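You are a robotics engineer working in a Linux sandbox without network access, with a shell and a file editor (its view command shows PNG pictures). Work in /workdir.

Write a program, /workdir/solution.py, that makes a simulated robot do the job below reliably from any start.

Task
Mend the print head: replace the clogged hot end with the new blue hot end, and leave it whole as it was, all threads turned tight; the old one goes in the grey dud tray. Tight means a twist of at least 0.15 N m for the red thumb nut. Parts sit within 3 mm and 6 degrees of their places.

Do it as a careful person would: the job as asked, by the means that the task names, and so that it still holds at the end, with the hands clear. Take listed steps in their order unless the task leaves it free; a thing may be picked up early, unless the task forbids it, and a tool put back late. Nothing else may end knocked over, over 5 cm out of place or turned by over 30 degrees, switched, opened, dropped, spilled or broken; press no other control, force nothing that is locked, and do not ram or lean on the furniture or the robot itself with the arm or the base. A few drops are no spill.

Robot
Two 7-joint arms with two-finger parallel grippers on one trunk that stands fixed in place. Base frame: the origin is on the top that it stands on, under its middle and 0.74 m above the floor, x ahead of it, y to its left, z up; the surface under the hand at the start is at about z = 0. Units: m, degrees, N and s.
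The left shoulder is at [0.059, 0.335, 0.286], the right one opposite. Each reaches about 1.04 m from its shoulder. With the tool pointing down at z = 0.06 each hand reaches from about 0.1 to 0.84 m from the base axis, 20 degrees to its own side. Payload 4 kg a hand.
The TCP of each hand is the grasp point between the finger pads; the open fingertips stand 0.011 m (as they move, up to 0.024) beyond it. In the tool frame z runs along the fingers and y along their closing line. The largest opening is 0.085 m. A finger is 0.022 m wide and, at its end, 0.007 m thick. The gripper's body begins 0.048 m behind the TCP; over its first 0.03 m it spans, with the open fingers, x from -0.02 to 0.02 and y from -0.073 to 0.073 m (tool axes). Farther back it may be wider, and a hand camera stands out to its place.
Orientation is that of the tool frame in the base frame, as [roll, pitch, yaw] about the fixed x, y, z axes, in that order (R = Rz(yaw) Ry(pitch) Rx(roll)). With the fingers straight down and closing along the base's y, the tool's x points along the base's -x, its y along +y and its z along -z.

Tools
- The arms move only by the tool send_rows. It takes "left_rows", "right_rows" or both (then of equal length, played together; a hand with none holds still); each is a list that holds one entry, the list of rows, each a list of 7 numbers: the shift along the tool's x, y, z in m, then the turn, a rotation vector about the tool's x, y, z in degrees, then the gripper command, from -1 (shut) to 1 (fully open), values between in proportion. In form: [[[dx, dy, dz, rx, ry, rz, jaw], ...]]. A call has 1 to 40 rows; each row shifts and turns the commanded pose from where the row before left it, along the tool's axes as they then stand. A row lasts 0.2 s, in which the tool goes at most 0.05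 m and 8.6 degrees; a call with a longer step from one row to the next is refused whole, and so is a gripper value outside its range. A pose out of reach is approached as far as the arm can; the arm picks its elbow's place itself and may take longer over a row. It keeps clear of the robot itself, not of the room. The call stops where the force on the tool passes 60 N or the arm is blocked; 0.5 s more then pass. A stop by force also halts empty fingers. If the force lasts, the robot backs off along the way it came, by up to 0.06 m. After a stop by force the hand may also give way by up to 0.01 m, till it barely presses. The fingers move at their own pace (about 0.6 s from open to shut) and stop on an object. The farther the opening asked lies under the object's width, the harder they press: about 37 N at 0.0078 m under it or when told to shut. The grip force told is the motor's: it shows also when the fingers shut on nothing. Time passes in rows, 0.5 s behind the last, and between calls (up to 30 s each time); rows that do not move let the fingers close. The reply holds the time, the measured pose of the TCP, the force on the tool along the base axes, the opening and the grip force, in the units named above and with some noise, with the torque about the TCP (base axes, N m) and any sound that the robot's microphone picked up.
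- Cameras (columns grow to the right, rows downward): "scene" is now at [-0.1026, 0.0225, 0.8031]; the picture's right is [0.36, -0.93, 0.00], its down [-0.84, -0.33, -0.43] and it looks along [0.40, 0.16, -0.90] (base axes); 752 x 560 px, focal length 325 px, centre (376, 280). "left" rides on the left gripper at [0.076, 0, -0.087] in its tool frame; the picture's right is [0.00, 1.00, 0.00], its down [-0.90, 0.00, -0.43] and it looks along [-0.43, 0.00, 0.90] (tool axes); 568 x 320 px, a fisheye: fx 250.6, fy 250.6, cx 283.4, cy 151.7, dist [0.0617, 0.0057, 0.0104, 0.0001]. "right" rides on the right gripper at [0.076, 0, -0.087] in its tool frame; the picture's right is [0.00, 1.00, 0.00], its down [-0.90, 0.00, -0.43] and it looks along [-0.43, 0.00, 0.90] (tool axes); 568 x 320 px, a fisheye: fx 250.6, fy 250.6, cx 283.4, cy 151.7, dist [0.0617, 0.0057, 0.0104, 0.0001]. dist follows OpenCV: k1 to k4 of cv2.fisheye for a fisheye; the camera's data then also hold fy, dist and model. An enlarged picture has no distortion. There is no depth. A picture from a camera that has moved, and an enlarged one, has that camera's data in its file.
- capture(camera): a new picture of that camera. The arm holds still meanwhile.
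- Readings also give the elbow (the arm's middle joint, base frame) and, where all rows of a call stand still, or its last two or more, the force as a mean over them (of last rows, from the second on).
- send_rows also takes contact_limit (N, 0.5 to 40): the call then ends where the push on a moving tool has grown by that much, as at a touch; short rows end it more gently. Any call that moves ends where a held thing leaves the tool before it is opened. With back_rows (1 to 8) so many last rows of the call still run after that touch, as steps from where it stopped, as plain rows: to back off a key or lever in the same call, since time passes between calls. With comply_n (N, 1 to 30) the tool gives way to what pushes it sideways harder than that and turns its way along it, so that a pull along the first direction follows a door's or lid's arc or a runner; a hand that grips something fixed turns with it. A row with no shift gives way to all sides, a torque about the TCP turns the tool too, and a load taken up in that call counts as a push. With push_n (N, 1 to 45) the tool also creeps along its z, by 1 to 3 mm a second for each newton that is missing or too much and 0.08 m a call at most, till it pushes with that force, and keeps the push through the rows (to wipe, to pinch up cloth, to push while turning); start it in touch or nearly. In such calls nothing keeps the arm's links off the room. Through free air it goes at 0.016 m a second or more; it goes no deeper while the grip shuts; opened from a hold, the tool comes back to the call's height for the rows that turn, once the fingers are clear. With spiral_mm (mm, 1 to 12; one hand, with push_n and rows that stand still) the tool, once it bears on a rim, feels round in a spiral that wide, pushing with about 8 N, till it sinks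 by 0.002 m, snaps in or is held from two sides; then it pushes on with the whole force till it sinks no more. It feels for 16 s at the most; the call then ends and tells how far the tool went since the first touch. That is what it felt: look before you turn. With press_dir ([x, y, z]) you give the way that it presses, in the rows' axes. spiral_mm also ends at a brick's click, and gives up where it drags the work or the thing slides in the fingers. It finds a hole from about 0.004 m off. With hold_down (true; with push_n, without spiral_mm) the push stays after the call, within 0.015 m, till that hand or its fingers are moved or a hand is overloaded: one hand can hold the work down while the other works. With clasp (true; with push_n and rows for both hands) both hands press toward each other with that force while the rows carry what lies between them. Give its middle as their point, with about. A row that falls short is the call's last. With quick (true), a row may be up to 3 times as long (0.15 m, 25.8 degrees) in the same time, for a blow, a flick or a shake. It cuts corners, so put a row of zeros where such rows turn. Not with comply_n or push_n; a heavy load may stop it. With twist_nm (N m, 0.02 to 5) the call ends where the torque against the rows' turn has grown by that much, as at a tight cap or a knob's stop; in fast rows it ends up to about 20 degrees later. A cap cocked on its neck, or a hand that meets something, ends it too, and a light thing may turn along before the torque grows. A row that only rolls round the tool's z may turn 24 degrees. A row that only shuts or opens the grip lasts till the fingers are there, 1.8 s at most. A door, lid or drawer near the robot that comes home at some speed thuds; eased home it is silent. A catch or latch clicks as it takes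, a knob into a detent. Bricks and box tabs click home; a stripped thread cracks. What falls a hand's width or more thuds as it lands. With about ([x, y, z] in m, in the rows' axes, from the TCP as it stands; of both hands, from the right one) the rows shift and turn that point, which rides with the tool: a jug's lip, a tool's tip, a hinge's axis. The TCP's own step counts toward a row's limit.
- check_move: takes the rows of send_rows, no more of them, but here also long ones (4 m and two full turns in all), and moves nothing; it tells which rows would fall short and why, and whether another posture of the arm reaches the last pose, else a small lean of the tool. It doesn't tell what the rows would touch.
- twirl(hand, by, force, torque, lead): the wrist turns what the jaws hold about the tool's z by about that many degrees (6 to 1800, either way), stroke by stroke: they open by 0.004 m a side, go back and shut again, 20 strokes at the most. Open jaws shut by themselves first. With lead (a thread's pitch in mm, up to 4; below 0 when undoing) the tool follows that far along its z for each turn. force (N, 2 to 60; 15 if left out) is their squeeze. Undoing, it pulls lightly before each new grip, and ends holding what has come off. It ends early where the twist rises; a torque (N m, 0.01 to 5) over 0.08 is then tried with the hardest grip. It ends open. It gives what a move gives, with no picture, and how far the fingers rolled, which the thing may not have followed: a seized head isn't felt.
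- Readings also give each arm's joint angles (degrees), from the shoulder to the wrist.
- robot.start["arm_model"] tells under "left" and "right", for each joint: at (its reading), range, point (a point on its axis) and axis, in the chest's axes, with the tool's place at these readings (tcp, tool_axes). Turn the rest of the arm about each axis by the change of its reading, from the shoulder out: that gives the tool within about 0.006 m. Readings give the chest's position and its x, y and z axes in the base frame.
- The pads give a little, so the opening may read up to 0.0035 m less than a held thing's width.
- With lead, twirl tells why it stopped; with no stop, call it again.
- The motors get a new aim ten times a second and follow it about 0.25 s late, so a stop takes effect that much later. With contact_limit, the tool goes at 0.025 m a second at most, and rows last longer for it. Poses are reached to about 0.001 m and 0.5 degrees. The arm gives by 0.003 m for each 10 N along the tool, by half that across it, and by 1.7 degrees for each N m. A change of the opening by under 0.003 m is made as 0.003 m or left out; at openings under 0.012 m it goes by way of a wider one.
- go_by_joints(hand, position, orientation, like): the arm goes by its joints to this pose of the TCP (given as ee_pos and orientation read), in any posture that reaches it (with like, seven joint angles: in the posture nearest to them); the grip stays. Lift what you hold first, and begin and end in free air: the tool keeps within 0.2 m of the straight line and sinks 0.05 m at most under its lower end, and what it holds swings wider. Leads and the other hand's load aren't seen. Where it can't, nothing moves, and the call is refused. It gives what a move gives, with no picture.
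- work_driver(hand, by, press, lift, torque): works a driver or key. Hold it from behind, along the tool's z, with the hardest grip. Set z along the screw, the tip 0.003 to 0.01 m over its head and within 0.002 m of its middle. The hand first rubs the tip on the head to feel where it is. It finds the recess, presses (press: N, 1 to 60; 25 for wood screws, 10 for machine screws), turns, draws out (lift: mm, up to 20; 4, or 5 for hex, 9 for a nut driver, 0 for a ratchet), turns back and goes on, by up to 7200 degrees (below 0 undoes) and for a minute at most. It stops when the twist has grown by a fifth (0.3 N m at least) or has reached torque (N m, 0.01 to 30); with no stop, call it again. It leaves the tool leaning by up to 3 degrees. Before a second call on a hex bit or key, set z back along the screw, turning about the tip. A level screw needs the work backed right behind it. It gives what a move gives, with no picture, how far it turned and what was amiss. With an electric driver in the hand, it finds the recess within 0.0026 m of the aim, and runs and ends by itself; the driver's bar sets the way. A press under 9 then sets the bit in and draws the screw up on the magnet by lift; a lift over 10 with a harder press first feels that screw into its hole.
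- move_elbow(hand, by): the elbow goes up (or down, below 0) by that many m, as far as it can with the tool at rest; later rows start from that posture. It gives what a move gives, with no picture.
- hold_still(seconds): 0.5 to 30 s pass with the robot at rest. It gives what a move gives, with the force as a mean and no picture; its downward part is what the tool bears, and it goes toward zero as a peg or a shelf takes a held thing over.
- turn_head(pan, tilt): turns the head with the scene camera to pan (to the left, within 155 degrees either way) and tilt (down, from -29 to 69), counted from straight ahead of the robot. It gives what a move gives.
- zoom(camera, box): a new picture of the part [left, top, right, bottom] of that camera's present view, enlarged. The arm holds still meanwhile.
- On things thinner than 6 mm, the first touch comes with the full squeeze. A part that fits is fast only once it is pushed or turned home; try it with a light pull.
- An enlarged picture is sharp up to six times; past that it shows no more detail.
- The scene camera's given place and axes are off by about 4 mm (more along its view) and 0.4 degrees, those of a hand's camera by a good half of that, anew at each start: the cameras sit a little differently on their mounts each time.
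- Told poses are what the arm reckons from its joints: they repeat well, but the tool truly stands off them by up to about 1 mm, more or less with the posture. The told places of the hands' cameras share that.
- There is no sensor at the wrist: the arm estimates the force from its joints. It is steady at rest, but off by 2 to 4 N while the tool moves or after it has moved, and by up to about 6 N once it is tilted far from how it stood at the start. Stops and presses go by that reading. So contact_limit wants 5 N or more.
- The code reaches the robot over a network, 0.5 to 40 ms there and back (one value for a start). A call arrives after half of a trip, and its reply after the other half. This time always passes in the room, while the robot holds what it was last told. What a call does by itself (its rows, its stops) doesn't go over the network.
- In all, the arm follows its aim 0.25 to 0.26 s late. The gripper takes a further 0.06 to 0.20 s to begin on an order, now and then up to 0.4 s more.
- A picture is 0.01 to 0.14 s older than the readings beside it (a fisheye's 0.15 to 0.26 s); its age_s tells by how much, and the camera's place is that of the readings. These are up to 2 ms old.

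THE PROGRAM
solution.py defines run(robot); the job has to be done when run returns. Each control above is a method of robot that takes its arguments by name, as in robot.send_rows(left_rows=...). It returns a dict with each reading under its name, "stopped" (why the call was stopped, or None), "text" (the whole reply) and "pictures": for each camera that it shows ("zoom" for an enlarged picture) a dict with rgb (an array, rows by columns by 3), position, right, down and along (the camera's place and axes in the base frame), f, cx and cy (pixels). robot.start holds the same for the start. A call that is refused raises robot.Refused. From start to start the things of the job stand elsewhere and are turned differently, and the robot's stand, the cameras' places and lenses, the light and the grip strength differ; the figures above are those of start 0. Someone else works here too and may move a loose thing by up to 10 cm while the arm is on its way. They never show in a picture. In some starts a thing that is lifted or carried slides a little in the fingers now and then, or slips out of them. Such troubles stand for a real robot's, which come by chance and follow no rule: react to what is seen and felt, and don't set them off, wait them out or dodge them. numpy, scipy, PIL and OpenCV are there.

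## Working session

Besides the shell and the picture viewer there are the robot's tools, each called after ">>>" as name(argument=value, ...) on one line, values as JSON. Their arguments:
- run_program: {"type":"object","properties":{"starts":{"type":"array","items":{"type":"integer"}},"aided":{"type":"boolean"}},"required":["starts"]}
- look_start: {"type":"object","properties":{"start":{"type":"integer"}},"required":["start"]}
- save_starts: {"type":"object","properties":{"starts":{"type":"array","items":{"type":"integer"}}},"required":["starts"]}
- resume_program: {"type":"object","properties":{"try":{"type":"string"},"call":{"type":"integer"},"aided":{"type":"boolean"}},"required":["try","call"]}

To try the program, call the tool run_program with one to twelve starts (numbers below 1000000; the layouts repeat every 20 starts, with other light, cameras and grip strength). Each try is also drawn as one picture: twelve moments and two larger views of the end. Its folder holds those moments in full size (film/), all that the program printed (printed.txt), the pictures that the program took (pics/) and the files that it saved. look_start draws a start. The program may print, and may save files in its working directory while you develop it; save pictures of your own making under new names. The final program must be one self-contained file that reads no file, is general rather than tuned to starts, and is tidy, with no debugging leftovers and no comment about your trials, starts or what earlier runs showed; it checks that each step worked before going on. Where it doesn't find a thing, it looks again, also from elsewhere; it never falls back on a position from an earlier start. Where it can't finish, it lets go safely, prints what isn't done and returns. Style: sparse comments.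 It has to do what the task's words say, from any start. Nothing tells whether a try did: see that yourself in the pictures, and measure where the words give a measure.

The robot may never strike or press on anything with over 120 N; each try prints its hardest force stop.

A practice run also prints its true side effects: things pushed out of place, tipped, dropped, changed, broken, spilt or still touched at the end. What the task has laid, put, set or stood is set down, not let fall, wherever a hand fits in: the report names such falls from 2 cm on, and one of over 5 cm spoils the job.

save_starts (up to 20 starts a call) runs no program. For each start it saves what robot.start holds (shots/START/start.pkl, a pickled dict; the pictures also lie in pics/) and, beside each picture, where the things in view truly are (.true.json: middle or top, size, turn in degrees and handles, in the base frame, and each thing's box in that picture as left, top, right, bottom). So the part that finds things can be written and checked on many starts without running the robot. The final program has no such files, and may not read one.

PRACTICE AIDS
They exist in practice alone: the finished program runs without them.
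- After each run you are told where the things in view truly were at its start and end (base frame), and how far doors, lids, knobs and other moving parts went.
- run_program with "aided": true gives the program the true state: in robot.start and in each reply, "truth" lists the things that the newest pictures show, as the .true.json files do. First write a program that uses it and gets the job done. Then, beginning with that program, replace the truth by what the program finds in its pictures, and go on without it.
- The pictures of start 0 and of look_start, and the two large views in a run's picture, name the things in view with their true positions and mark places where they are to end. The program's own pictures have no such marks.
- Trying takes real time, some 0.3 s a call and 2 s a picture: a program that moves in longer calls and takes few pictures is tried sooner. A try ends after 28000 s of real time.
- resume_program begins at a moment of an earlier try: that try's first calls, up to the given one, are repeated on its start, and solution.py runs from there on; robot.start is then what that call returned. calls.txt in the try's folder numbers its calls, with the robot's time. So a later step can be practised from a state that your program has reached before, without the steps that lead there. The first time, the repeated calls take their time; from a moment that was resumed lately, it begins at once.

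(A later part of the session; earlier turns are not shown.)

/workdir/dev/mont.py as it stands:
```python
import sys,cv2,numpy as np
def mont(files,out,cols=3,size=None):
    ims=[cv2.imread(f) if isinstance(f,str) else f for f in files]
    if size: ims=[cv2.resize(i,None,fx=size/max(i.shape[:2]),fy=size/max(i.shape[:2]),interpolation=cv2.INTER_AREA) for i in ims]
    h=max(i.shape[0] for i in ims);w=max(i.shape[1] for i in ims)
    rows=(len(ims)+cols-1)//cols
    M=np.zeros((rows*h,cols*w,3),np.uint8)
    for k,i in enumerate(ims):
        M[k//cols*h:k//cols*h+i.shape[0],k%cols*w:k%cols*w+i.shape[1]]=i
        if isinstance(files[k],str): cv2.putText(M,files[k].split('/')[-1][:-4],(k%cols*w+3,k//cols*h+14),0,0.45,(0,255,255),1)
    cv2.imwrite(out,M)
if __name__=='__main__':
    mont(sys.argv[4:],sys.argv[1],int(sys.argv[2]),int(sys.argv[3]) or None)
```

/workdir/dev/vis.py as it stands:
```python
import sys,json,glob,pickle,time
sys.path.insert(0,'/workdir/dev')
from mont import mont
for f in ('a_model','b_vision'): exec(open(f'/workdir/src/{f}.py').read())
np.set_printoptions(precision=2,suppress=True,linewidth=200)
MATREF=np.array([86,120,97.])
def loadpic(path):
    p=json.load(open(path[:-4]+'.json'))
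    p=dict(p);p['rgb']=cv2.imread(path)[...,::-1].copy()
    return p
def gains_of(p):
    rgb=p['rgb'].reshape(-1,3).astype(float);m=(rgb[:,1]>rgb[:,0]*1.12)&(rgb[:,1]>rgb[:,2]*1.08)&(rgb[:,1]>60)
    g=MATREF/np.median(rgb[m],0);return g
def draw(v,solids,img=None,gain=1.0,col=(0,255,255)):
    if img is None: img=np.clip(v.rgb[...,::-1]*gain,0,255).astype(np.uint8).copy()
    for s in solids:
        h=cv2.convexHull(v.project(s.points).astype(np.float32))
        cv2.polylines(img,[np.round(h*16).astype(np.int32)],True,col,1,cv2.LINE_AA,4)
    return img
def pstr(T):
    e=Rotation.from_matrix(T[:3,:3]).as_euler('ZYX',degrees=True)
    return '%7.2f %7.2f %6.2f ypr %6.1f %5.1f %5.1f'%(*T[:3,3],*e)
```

View /workdir/v/over.png

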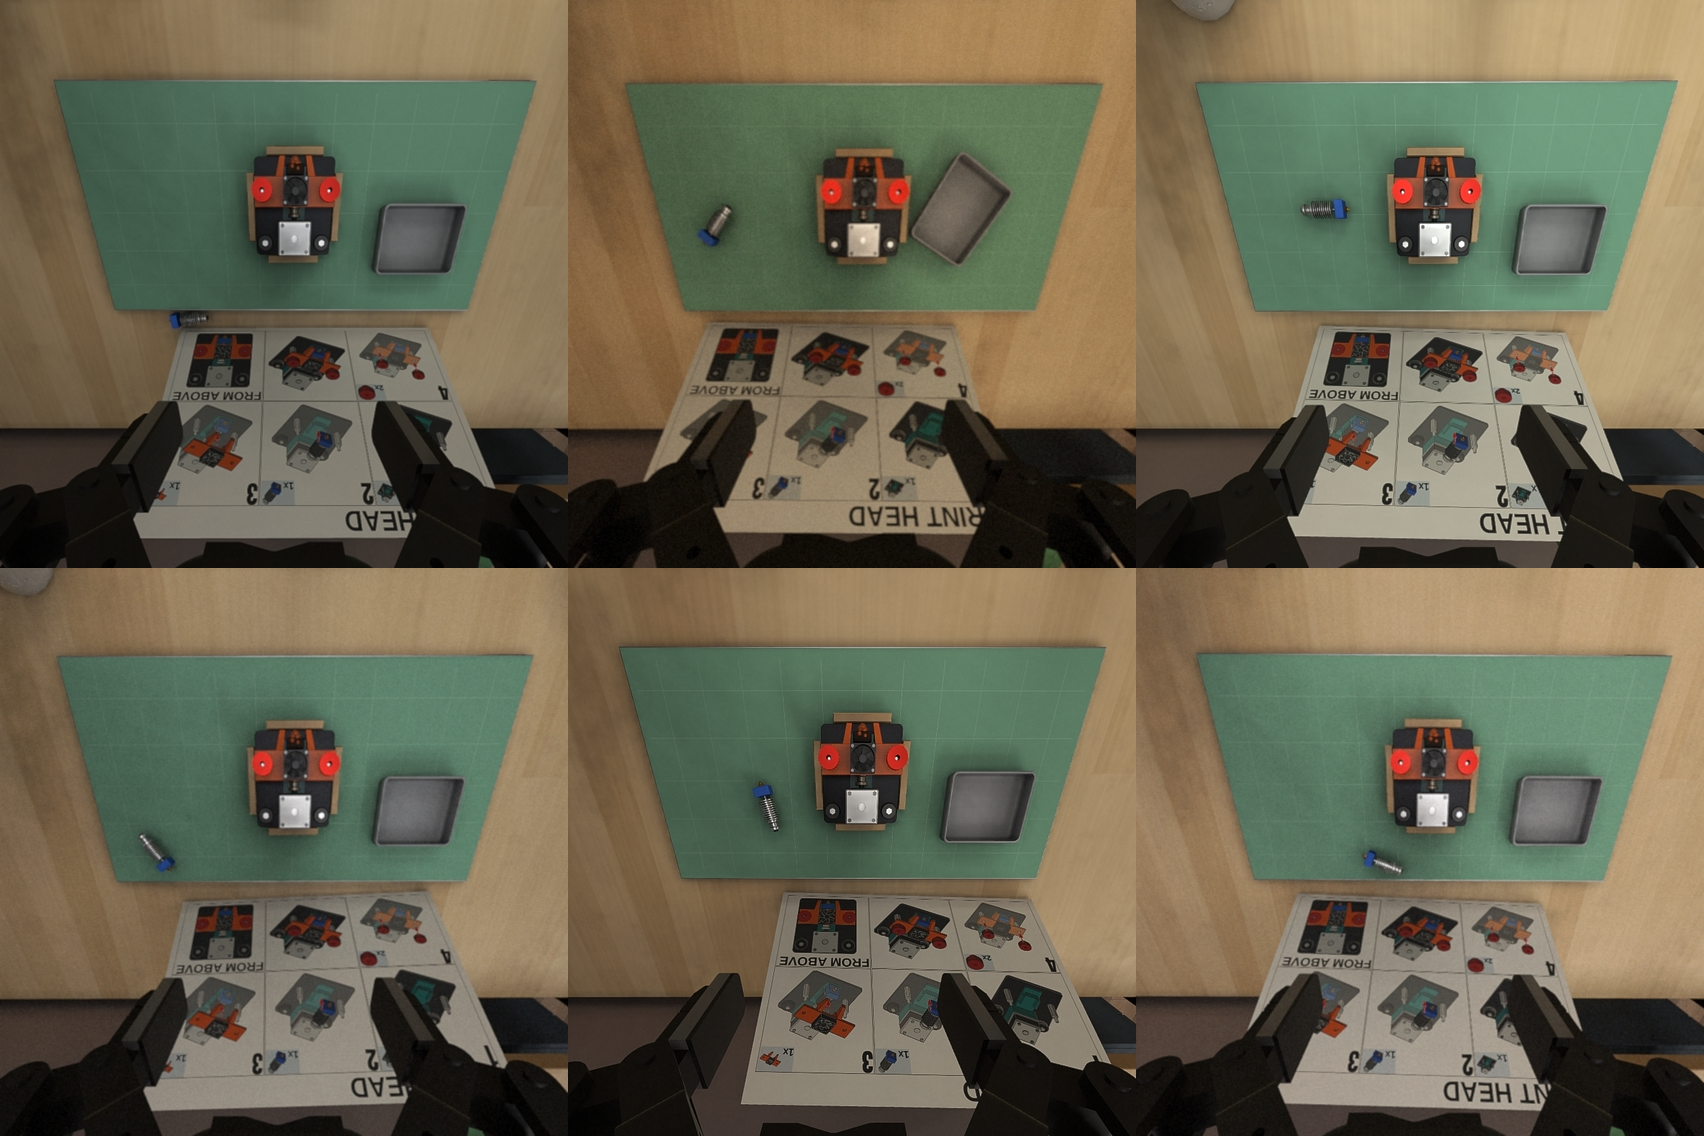

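View /workdir/v/cal.png

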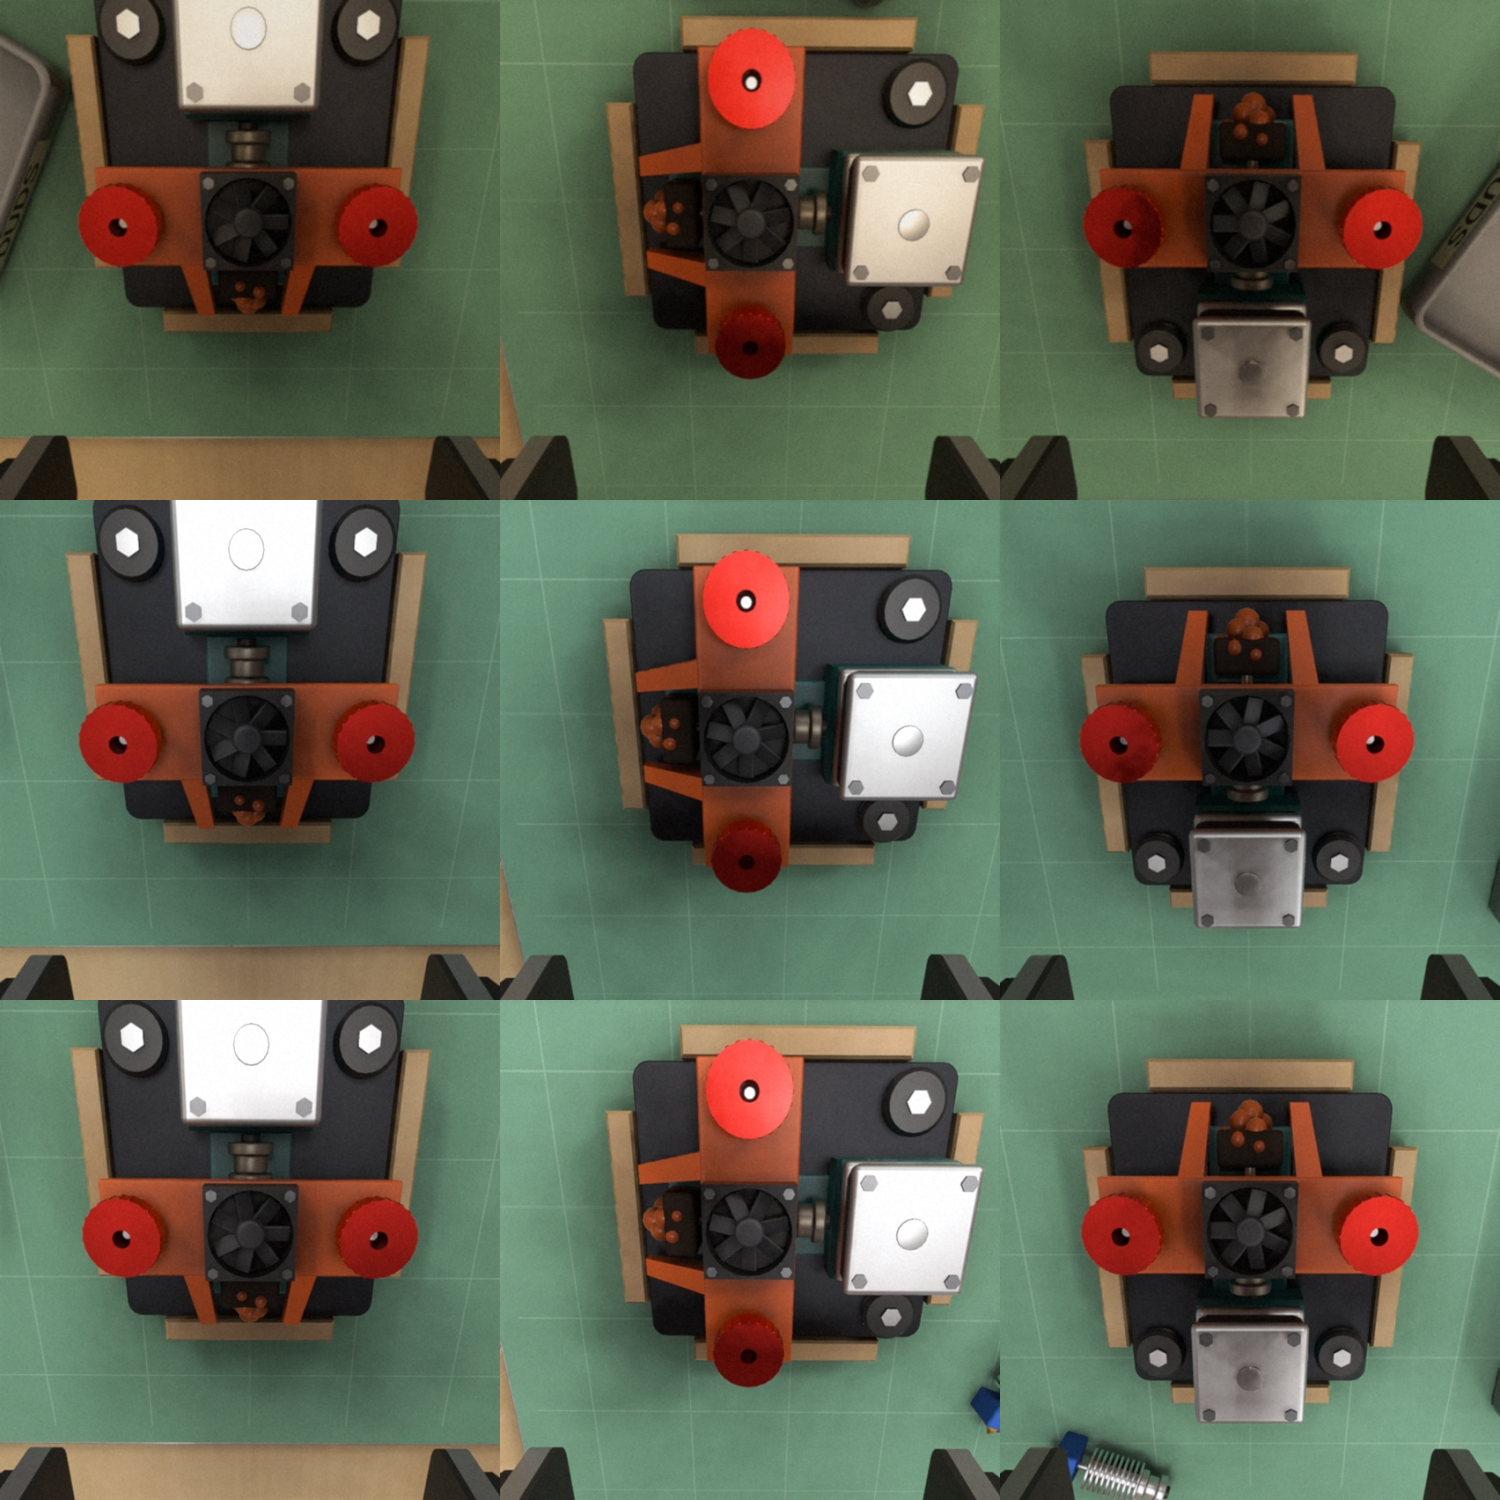

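View /workdir/v/held.png

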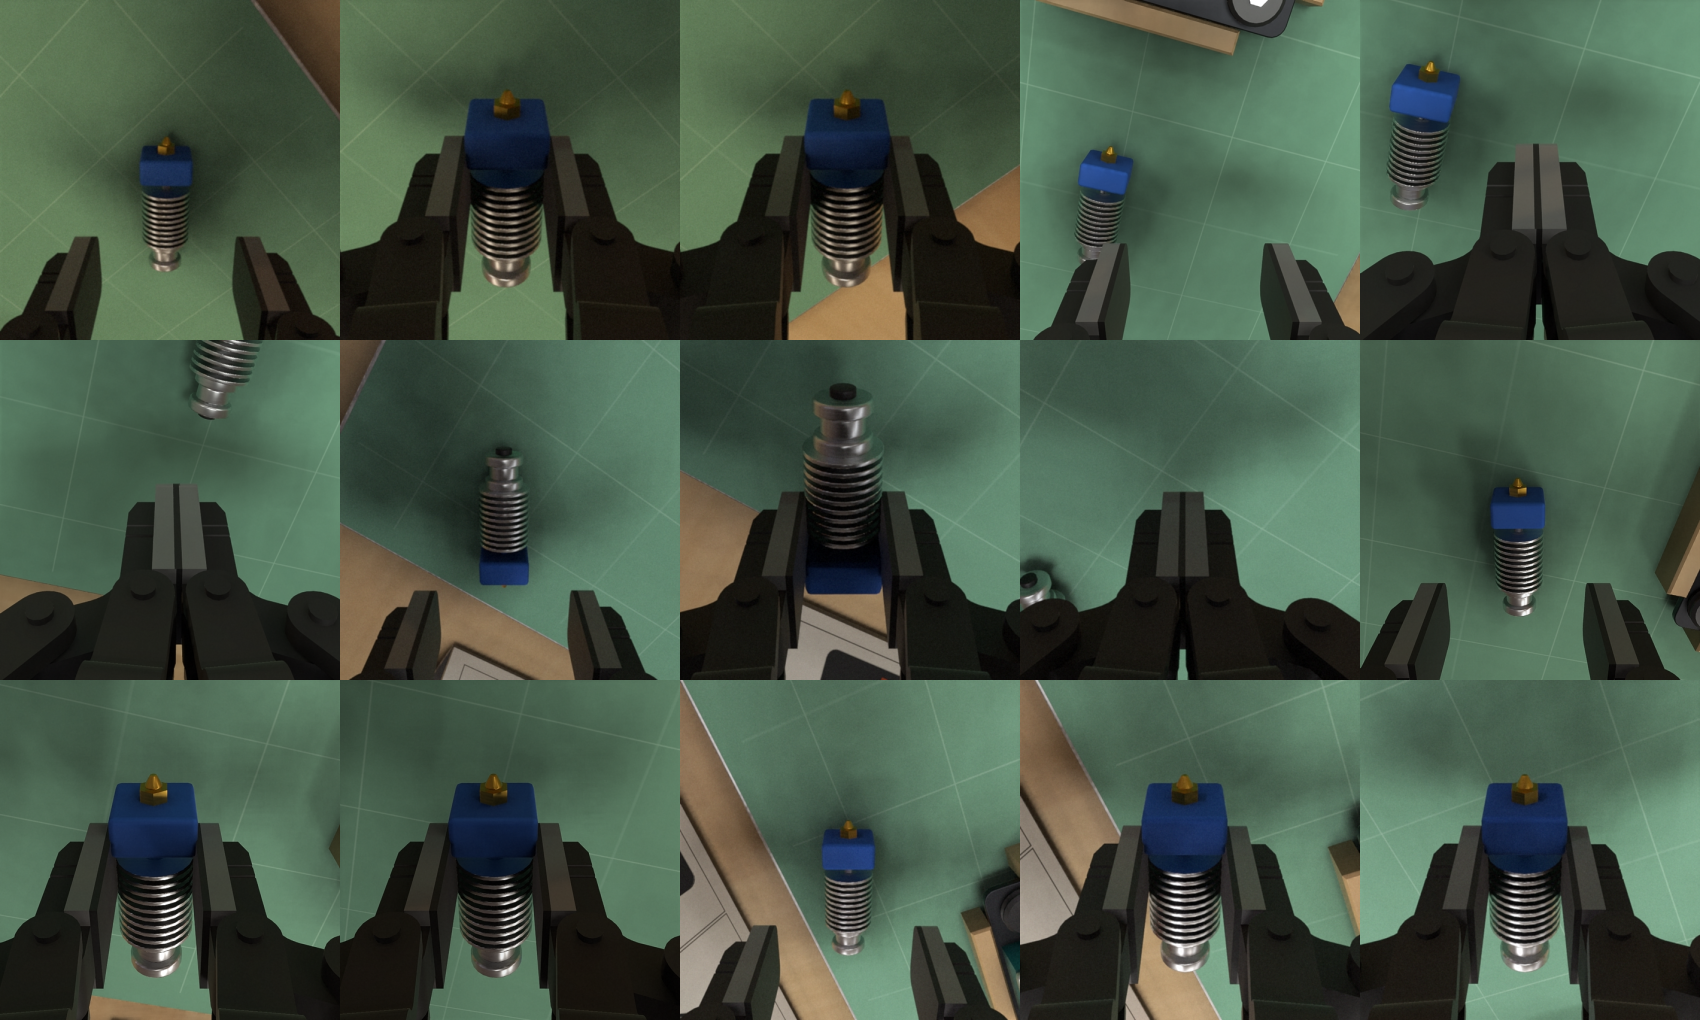

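```bash
cd /workdir; ls -la /tmp/t*.py; cat $(ls -t /tmp/t*.py | head -3); cat dev/e9.py | head -70
```

```text
-rw-r--r-- 1 agent agent 1257 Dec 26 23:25 /tmp/t1.py
-rw-r--r-- 1 agent agent 2031 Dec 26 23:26 /tmp/t2.py
-rw-r--r-- 1 agent agent 2390 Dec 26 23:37 /tmp/t3.py
-rw-r--r-- 1 agent agent  718 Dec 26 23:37 /tmp/t4.py
-rw-r--r-- 1 agent agent 1610 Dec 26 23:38 /tmp/t5.py
exec(open('/workdir/dev/vis.py').read())
def twist(v):
    T=np.eye(4);T[:3,3]=v[:3];T[:3,:3]=Rotation.from_rotvec(v[3:6],degrees=True).as_matrix();return T
CAL=pickle.load(open('/tmp/cal.pkl','rb'))
def score(v,shape,P):
    e=[];w=[]
    for pts,n,t,sp in v.outline(placed(P,shape)):
        if t=='fins':continue
        m,ww=v.edges(pts,n,t,0.8);e+=list(m);w+=list(ww)
    e=np.array(e);w=np.array(w);return np.sqrt((np.minimum(e*e,.1)*w).sum()/w.sum())
ball=np.array([d for d in itertools.product((-1,0,1),repeat=3) if any(d)],float);ball/=norm(ball)[:,None]
def block(r,h,x0,x1):
    c=box((x0+r,x1-r),(-h+r,h-r),(-h+r,h-r)).points
    return Solid((c[:,None]+ball*r).reshape(-1,3),'blue')
V=[]
for s in (3,16,8,11,5):
    d=pickle.load(open(f'runs/012_start{s}/data.pkl','rb'));x=CAL[s];g=gains_of(d[0])
    for k in (4,5):
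        p=d[k];t=[t for t in p['truth'] if t['name']=='new blue hot end'][0]
        v=View(p,twist(x),g);T=frame(np.array(t['centre'])*1000,t['yaw']+90)@frame((4,0,0));v.range=v.local(T[:3,3])[2]
        H=np.array([t for t in d[0]['truth'] if t['name']=='print head carriage'][0]['centre'][:2])*1000-[16,0]
        T[:2,3]+=x[6:8]-H
        V.append((v,T))
for h in (11,10.8):
  for r in (1.5,2,2.5,3):
    for x0,x1 in ((-30,-18),(-29.5,-18.5)):
        sh=[NEW_END[0]._replace(tone=None),block(r,h,x0,x1)]+NEW_END[2:]
        D=[];R=[]
        for v,T in V:
            P=fit([v],sh,T,(1,1,1,0,0,1),(2,1.2,.8,.8));D.append((np.linalg.inv(T)@P)[:3,3]);R.append(score(v,sh,P))
        D=np.array(D);print(h,r,x0,'rms %.3f'%np.mean(R),'dx',D[:,0].round(1),'dz',D[:,2].round(1))
exec(open('/workdir/dev/vis.py').read())
g0=gains_of(loadpic('runs/002_start0/pics/008_zoom.png'))
ims=[]
for f in ('008_start0/pics/191','005_start0/pics/038','008_start0/pics/201'):
    v=View(loadpic(f'runs/{f}_zoom.png'),gains=g0);v.range=130
    n,l,st,c=cv2.connectedComponentsWithStats((v.tone('red')>.5).astype(np.uint8));k=1+st[1:,4].argmax()
    P0=frame(v.on_plane(c[k],21 if '201' not in f else 100))
    sh=[drum(12,(-4,6),'red')];P=fit([v],sh,P0,(1,1,1,0,0,0))
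    ims+=[draw(v,placed(P,sh),gain=2),(np.dstack([v.tone('hole')*.4,v.tone('orange'),v.tone('red')])*255).astype(np.uint8)]
    u,w=c[k].astype(int)
    print(f,[v.rgb[w+dv,u+20].round() for dv in range(-90,100,15)])
mont(ims,'v/a.png',4,400)
exec(open('/workdir/dev/vis.py').read())
def twist(v):
    T=np.eye(4);T[:3,3]=v[:3];T[:3,:3]=Rotation.from_rotvec(v[3:6],degrees=True).as_matrix();return T
CAL=pickle.load(open('/tmp/cal.pkl','rb'))
CARR=[box((-42,74),(-52,52),(22,26)),box((-51,-43),(-31,31),(10,31)),box((75,83),(-31,31),(10,31)),box((-20,52),(53,61),(10,31)),box((-20,52),(-61,-53),(10,31)),
 box((32,74),(-21,21),(26,64)),drum(10,(26,36),at=(60,38)),drum(10,(26,36),at=(60,-38)),box((-120,160),(-290,290),(0,10))]
ims=[]
d=pickle.load(open('runs/012_start16/data.pkl','rb'));x=CAL[16];g=gains_of(d[0])
for p in d[1:4]:
    v=View(p,twist(x),g);ims.append(draw(v,placed(frame(x[6:8],x[8]),CARR),gain=1.3))
# nut head height
g0=gains_of(loadpic('runs/002_start0/pics/008_zoom.png'))
def score(v,shape,P):
    e=[];w=[]
    for pts,n,t,sp in v.outline(placed(P,shape)):
        if t=='fins':continue
        m,ww=v.edges(pts,n,t,0.8);e+=list(m);w+=list(ww)
    e=np.array(e);w=np.array(w);return np.sqrt((np.minimum(e*e,.1)*w).sum()/w.sum()),(e*w).sum()/w.sum()
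for f in ('008_start0/pics/191','005_start0/pics/038','005_start0/pics/056'):
    v=View(loadpic(f'runs/{f}_zoom.png'),gains=g0);v.range=130
    n,l,st,c=cv2.connectedComponentsWithStats((v.tone('red')>.5).astype(np.uint8));k=1+st[1:,4].argmax()
    P0=frame(v.on_plane(c[k],21))
    for h in (9,10,11,12):
        sh=[drum(12,(6-h,6),'red')];P=fit([v],sh,P0,(1,1,1,0,0,0));Q=fit([v],[drum(2.8,(6,6),'hole')],P,SHIFT,(1.2,.8))
        print(f,h,pstr(P),'%.3f %.3f'%score(v,sh,P),'hole',(Q-P)[:2,3])
# block chamfer
def block(c): return join(*[box((-30+a,-18-a),(-11+b,11-b),(-11+e,11-e),'blue') for a,b,e in((0,c,c),(c,0,c),(c,c,0))])
for s in (3,16,8,11):
    d=pickle.load(open(f'runs/012_start{s}/data.pkl','rb'));x=CAL[s];g=gains_of(d[0])
    for k in (4,5):
        p=d[k];t=[t for t in p['truth'] if t['name']=='new blue hot end'][0]
        v=View(p,twist(x),g);T=frame(np.array(t['centre'])*1000,t['yaw']+90)@frame((4,0,0));v.range=v.local(T[:3,3])[2]
        out=''
        for c in (0.01,0.5,0.8,1.2):
            sh=[NEW_END[0],block(c)]+NEW_END[2:]
            P=fit([v],sh,T,(1,1,1,0,0,1));D=np.linalg.inv(T)@P
            out+=' | c%.1f d %s rms %.3f ov %.2f'%(c,D[:3,3],score(v,sh,P)[0],v.overlap(placed(P,sh)))
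            if c==0.8 and k==5 and s!=8: ims.append(draw(v,placed(P,sh),gain=1.6))
        print(s,k,out)
mont(ims,'v/a.png',3,None)
import time
def run(robot):
    R=Arm(robot,'right');t0=time.time()
    J=lambda w:w/0.085*2-1
    def show(tag):
        l=R.last
        e=' '.join(x for x in extra(l).split('|') if 'allow' not in x)
        print(f"{tag} r{time.time()-t0:.0f} t {l['clock']} z {l['right_ee_pos'][2]} yaw {l['right_orientation'][2]} F {l['right_wrist_force']} Tz {l['right_torque'][2]} w {l['right_gripper_width']} j {l['right_joint angles'][0]} {l['right_joint angles'][6]} {e[:150]}")
    def roll(n,jaw,d=24,dz=0): return [[0,0,dz,0,0,d,jaw]]*n
    def still(jaw,dz=0): return [[0,0,dz,0,0,0,jaw]]
    shut=J(0.020);op=J(0.034)
    R.send(still(op)+still(op,-0.003)+roll(22,op,-13)+still(op)+still(shut));show('back')
    try:
        R.send(roll(20,shut,14,0.00003));show('fwd lead')
    except robot.Refused as e:
        print(e);R.send(roll(20,shut,14));show('fwd')
    R.send(still(op)+roll(19,op,-15)+still(op)+still(shut));show('back')
    R.send(roll(14,shut,16));show('fwd')
    R.send(still(op)+roll(13,op,-16)+still(op)+still(-1));show('back')
    r=robot.capture(camera='right'); tshow(r,'red thumb nut')
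    for i in range(26):
        R.send(roll(2,-1,5));show('step')
        if i%4==3: tshow(robot.capture(camera='right'),'red thumb nut')
```

```bash
cd /workdir; grep -h "T orange" runs/00[2-9]*/printed.txt runs/010*/printed.txt | uniq | head -30; echo; sed -n 1,45p dev/e5.py; cat /tmp/t1.py; sed -n 1,40p /tmp/t2.py | head -30
```

```text
   T orange fan shroud [0.317, 0.029, 0.102] -89.0 0 [0.089, 0.115]
   T orange fan shroud [0.268, -0.2, 0.023] -89.0 0 [0.01, 0.036]
   T orange fan shroud [0.319, 0.03, 0.101] -90.0 0 [0.088, 0.114]
   T orange fan shroud [0.319, 0.03, 0.054] -90.0 0 [0.041, 0.067]

def run(robot):
    L=Arm(robot,'left');R=Arm(robot,'right')
    R.go([0.329,0.029,0.12],down(90),jaw=0.05)
    R.go([0.329,0.029,0.079],down(90),step=0.005,contact_limit=6);R.show('at')
    R.grip(0.0);R.show('grip')
    robot.zoom(camera='right',box=[180,90,390,320])
    R.go([0.329,0.029,0.13],down(90),step=0.005);R.show('up')
    r=robot.zoom(camera='right',box=[180,90,390,320]);tshow(r,'orange fan shroud')
    robot.zoom(camera='scene',box=[330,270,410,330])
    R.go([0.28,-0.2,0.13],down(90))
    R.go([0.28,-0.2,0.06],down(90))
    robot.zoom(camera='right',box=[180,90,390,320])
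    R.go([0.28,-0.2,0.03],down(90),step=0.002,contact_limit=5);R.show('set')
    r=robot.capture(camera='right');tshow(r,'orange fan shroud')
    R.grip(0.05)
    r=robot.zoom(camera='right',box=[180,90,390,320]);tshow(r,'orange fan shroud')
    R.go([0.28,-0.2,0.13],down(90))
    R.grip(0.085)
    R.go([0.31,-0.2,0.10],down(0))
    r=robot.zoom(camera='right',box=[180,20,390,220]);tshow(r,'orange fan shroud')
    R.go([0.31,-0.2,0.13],down(0))
    R.go([0.36,0.03,0.11],down(0,0))
    robot.zoom(camera='right',box=[190,20,380,200])
    R.go([0.36,0.03,0.11],down(0,25))
    robot.zoom(camera='right',box=[190,60,380,220])
    R.go([0.33,0.03,0.10],down(90,-25))
    robot.zoom(camera='right',box=[190,80,380,240])
    R.go([0.329,0.029,0.12],down(0),jaw=-0.1)
    R.go([0.329,0.029,0.057],down(0),step=0.005,contact_limit=6);R.show('at')
    R.grip(0.0);R.show('grip')
    robot.zoom(camera='right',box=[200,110,370,280])
    R.go([0.329,0.029,0.13],down(0),step=0.01);R.show('up')
    r=robot.zoom(camera='right',box=[200,110,370,280]);tshow(r,'clogged hot end')
    R.go([0.385,0.205,0.13],down(0))
    R.go([0.385,0.205,0.055],down(0))
    R.go([0.385,0.205,0.03],down(0),step=0.002,contact_limit=5);R.show('set')
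    R.grip(0.04)
    R.go([0.385,0.205,0.13],down(0))
    r=robot.zoom(camera='right',box=[190,20,380,200]);tshow(r,'clogged hot end')
    R.grip(0.085)
    R.go([0.36,0.03,0.10],down(0,0))
    robot.zoom(camera='right',box=[190,20,380,200])
    R.go([0.36,0.03,0.10],down(0,25))
    robot.zoom(camera='right',box=[190,60,380,220])
    R.go([0.33,0.03,0.10],down(0,-25))
exec(open('/workdir/dev/vis.py').read())
ims=[]
fs=['008_start0/pics/126','008_start0/pics/130','008_start0/pics/144','008_start0/pics/160','006_start0/pics/088','006_start0/pics/090','007_start0/pics/106','006_start0/pics/092','008_start0/pics/186','008_start0/pics/213']
g=gains_of(loadpic('runs/008_start0/pics/130_zoom.png'));print(g)
for f in fs:
    p=loadpic(f'runs/{f}_zoom.png');v=View(p,gains=g)
    X=v.on_plane(np.array([284,284.]),35);v.range=v.local(X)[2]
    t=time.time()
    m=np.dstack([v.tone('blue')+v.tone('fins')*.6,v.tone('fins')*.6+v.tone('orange')*.6+v.tone('green')*.25,v.tone('red')+v.tone('orange')+v.tone('fins')*.6])
    print(f,v.f/v.range,time.time()-t)
    ims+=[p['rgb'][...,::-1].copy(),(np.clip(m,0,1)*255).astype(np.uint8)]
for s,k in ((3,4),(11,4),(3,2),(8,3),(8,2)):
    d=pickle.load(open(f'runs/012_start{s}/data.pkl','rb'));g=gains_of(d[0]);p=d[k];v=View(p,gains=g)
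    X=v.on_plane(np.array([284,284.]),35);v.range=v.local(X)[2]
    m=np.dstack([v.tone('blue')+v.tone('fins')*.6,v.tone('fins')*.6+v.tone('orange')*.6+v.tone('green')*.25,v.tone('red')+v.tone('orange')+v.tone('fins')*.6])
    print(s,v.f/v.range)
    ims+=[p['rgb'][...,::-1].copy(),(np.clip(m,0,1)*255).astype(np.uint8)]
mont(ims,'v/a.png',6,280)
exec(open('/workdir/dev/vis.py').read())
def twist(v):
    T=np.eye(4);T[:3,3]=v[:3];T[:3,:3]=Rotation.from_rotvec(v[3:6],degrees=True).as_matrix();return T
D={s:pickle.load(open(f'runs/012_start{s}/data.pkl','rb')) for s in [7,3,5,11,16,8]}
for name,shape in (('arc',[drum(12,(6,6),'red'),drum(11.7,(-6,4))]),('hole',[drum(2.8,(6,6),'hole')]),('h10',[drum(12,(-4,6),'red')])):
  ims=[];CAL={};print(name)
  for s,d in D.items():
    g=gains_of(d[0])
    T={t['name']:t for t in d[0]['truth']}
    H=np.array(T['print head carriage']['centre'])*1000-[16,0,0];H[2]=0
    x=np.zeros(9);x[6:8]=H[:2]
    views=[View(p,gains=g) for p in d[1:4]]
    for it in range(2):
        obs=[]
        for v in views:
            v.pose=v.told@twist(x);v.range=160
            for side in (40,-40):
                P=fit([v],NUT,frame(x[6:8],x[8])@frame((0,side,68)),SHIFT,reaches=(4,2,1.2))
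                P=fit([v],shape,P,SHIFT,reaches=(1.2,.8,.8))
                obs.append((v,side,v.project(apply(P,[0,0,6])),P))
        def res(x):
            out=[]
            for v,side,uv,_ in obs:
                v.pose=v.told@twist(x)
                out+=list((v.on_plane(uv,74)-apply(frame(x[6:8],x[8]),[0,side,74]))[:2]/0.15)
            return np.r_[out,x[:3]/2.5,x[3:6]/0.3]
        x=least_squares(res,x).x;r=res(x)
    print(s,'corr',x[:6],'head',x[6:8]-H[:2],'%.2f'%x[8],'res',r[:12]*.15)
    CAL[s]=x
    if s in(3,8):
```

```bash
cd /workdir; for r in 004 005 006 007 008; do echo $r $(ls runs/${r}_start0/pics | grep zoom.png | tr '\n' ' '); done; python -c "
import json;d=json.load(open('shots/0/pics/000_scene.true.json'));print(json.dumps(d)[:1500])"
```

```text
004
005 033_zoom.png 038_zoom.png 056_zoom.png 060_zoom.png 062_zoom.png 064_zoom.png
006 066_zoom.png 071_zoom.png 073_zoom.png 074_zoom.png 077_zoom.png 081_zoom.png 085_zoom.png 088_zoom.png 090_zoom.png 092_zoom.png 097_zoom.png 099_zoom.png 105_zoom.png 108_zoom.png 110_zoom.png 112_zoom.png 114_zoom.png 116_zoom.png
007 094_zoom.png 098_zoom.png 100_zoom.png 106_zoom.png 109_zoom.png 111_zoom.png 113_zoom.png 116_zoom.png 118_zoom.png 120_zoom.png 122_zoom.png 124_zoom.png
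008 126_zoom.png 130_zoom.png 135_zoom.png 140_zoom.png 144_zoom.png 150_zoom.png 156_zoom.png 160_zoom.png 163_zoom.png 173_zoom.png 179_zoom.png 182_zoom.png 186_zoom.png 191_zoom.png 201_zoom.png 206_zoom.png 209_zoom.png 213_zoom.png 217_zoom.png 221_zoom.png 224_zoom.png 227_zoom.png 230_zoom.png
{"time_s": 0.0, "things": [{"name": "new blue hot end", "centre": [0.458, -0.082, 0.021], "size": [0.022, 0.066, 0.022], "yaw": 158.0, "tilt": 0, "foot_top_z": [0.01, 0.032], "box": [473, 236, 494, 254]}, {"name": "orange fan shroud", "centre": [0.319, 0.03, 0.054], "size": [0.1, 0.054, 0.026], "yaw": -90.0, "tilt": 0, "foot_top_z": [0.041, 0.067], "box": [414, 255, 452, 281]}, {"name": "red thumb nut", "centre": [0.33, 0.07, 0.065], "size": [0.024, 0.024, 0.017], "yaw": -90.0, "tilt": 0, "foot_top_z": [0.057, 0.074], "box": [415, 251, 425, 261]}, {"name": "red thumb nut", "centre": [0.33, -0.01, 0.065], "size": [0.024, 0.024, 0.017], "yaw": -90.0, "tilt": 0, "foot_top_z": [0.057, 0.074], "box": [444, 261, 455, 271]}, {"name": "clogged hot end", "centre": [0.326, 0.03, 0.041], "size": [0.022, 0.066, 0.022], "yaw": -90.0, "tilt": 0, "foot_top_z": [0.03, 0.052], "box": [425, 256, 436, 279]}, {"name": "dud tray", "top": [0.385, 0.205, 0.014], "size": [0.104, 0.084], "yaw": -90.0}, {"name": "print head carriage", "centre": [0.346, 0.03, 0.044], "size": [0.104, 0.116, 0.044], "yaw": -90.0, "tilt": 0, "foot_top_z": [0.022, 0.066], "box": [409, 238, 457, 289]}, {"name": "print head leaflet", "centre": [0.611, 0.032, 0.133], "size": [0.42, 0.193, 0.265], "yaw": -89.0, "tilt": 0, "foot_top_z": [0.0, 0.265], "box": [383, 90, 571, 242]}, {"name": "grey dud tray", "centre": [0.385, 0.205, 0.023], "size": [0.11, 0.09, 0.026], "yaw": -90.0, "tilt": 0, "foot_top_z": [0.01, 0.036], "box":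 [3
```

```bash
cd /workdir; python dev/mont.py v/a.png 5 330 runs/006_start0/pics/{071,081,085,088,090,092,108,110}_zoom.png runs/008_start0/pics/{160,163,173,179,182,186,191,201,206,209,213,217}_zoom.png
```

```text
(no output)
```

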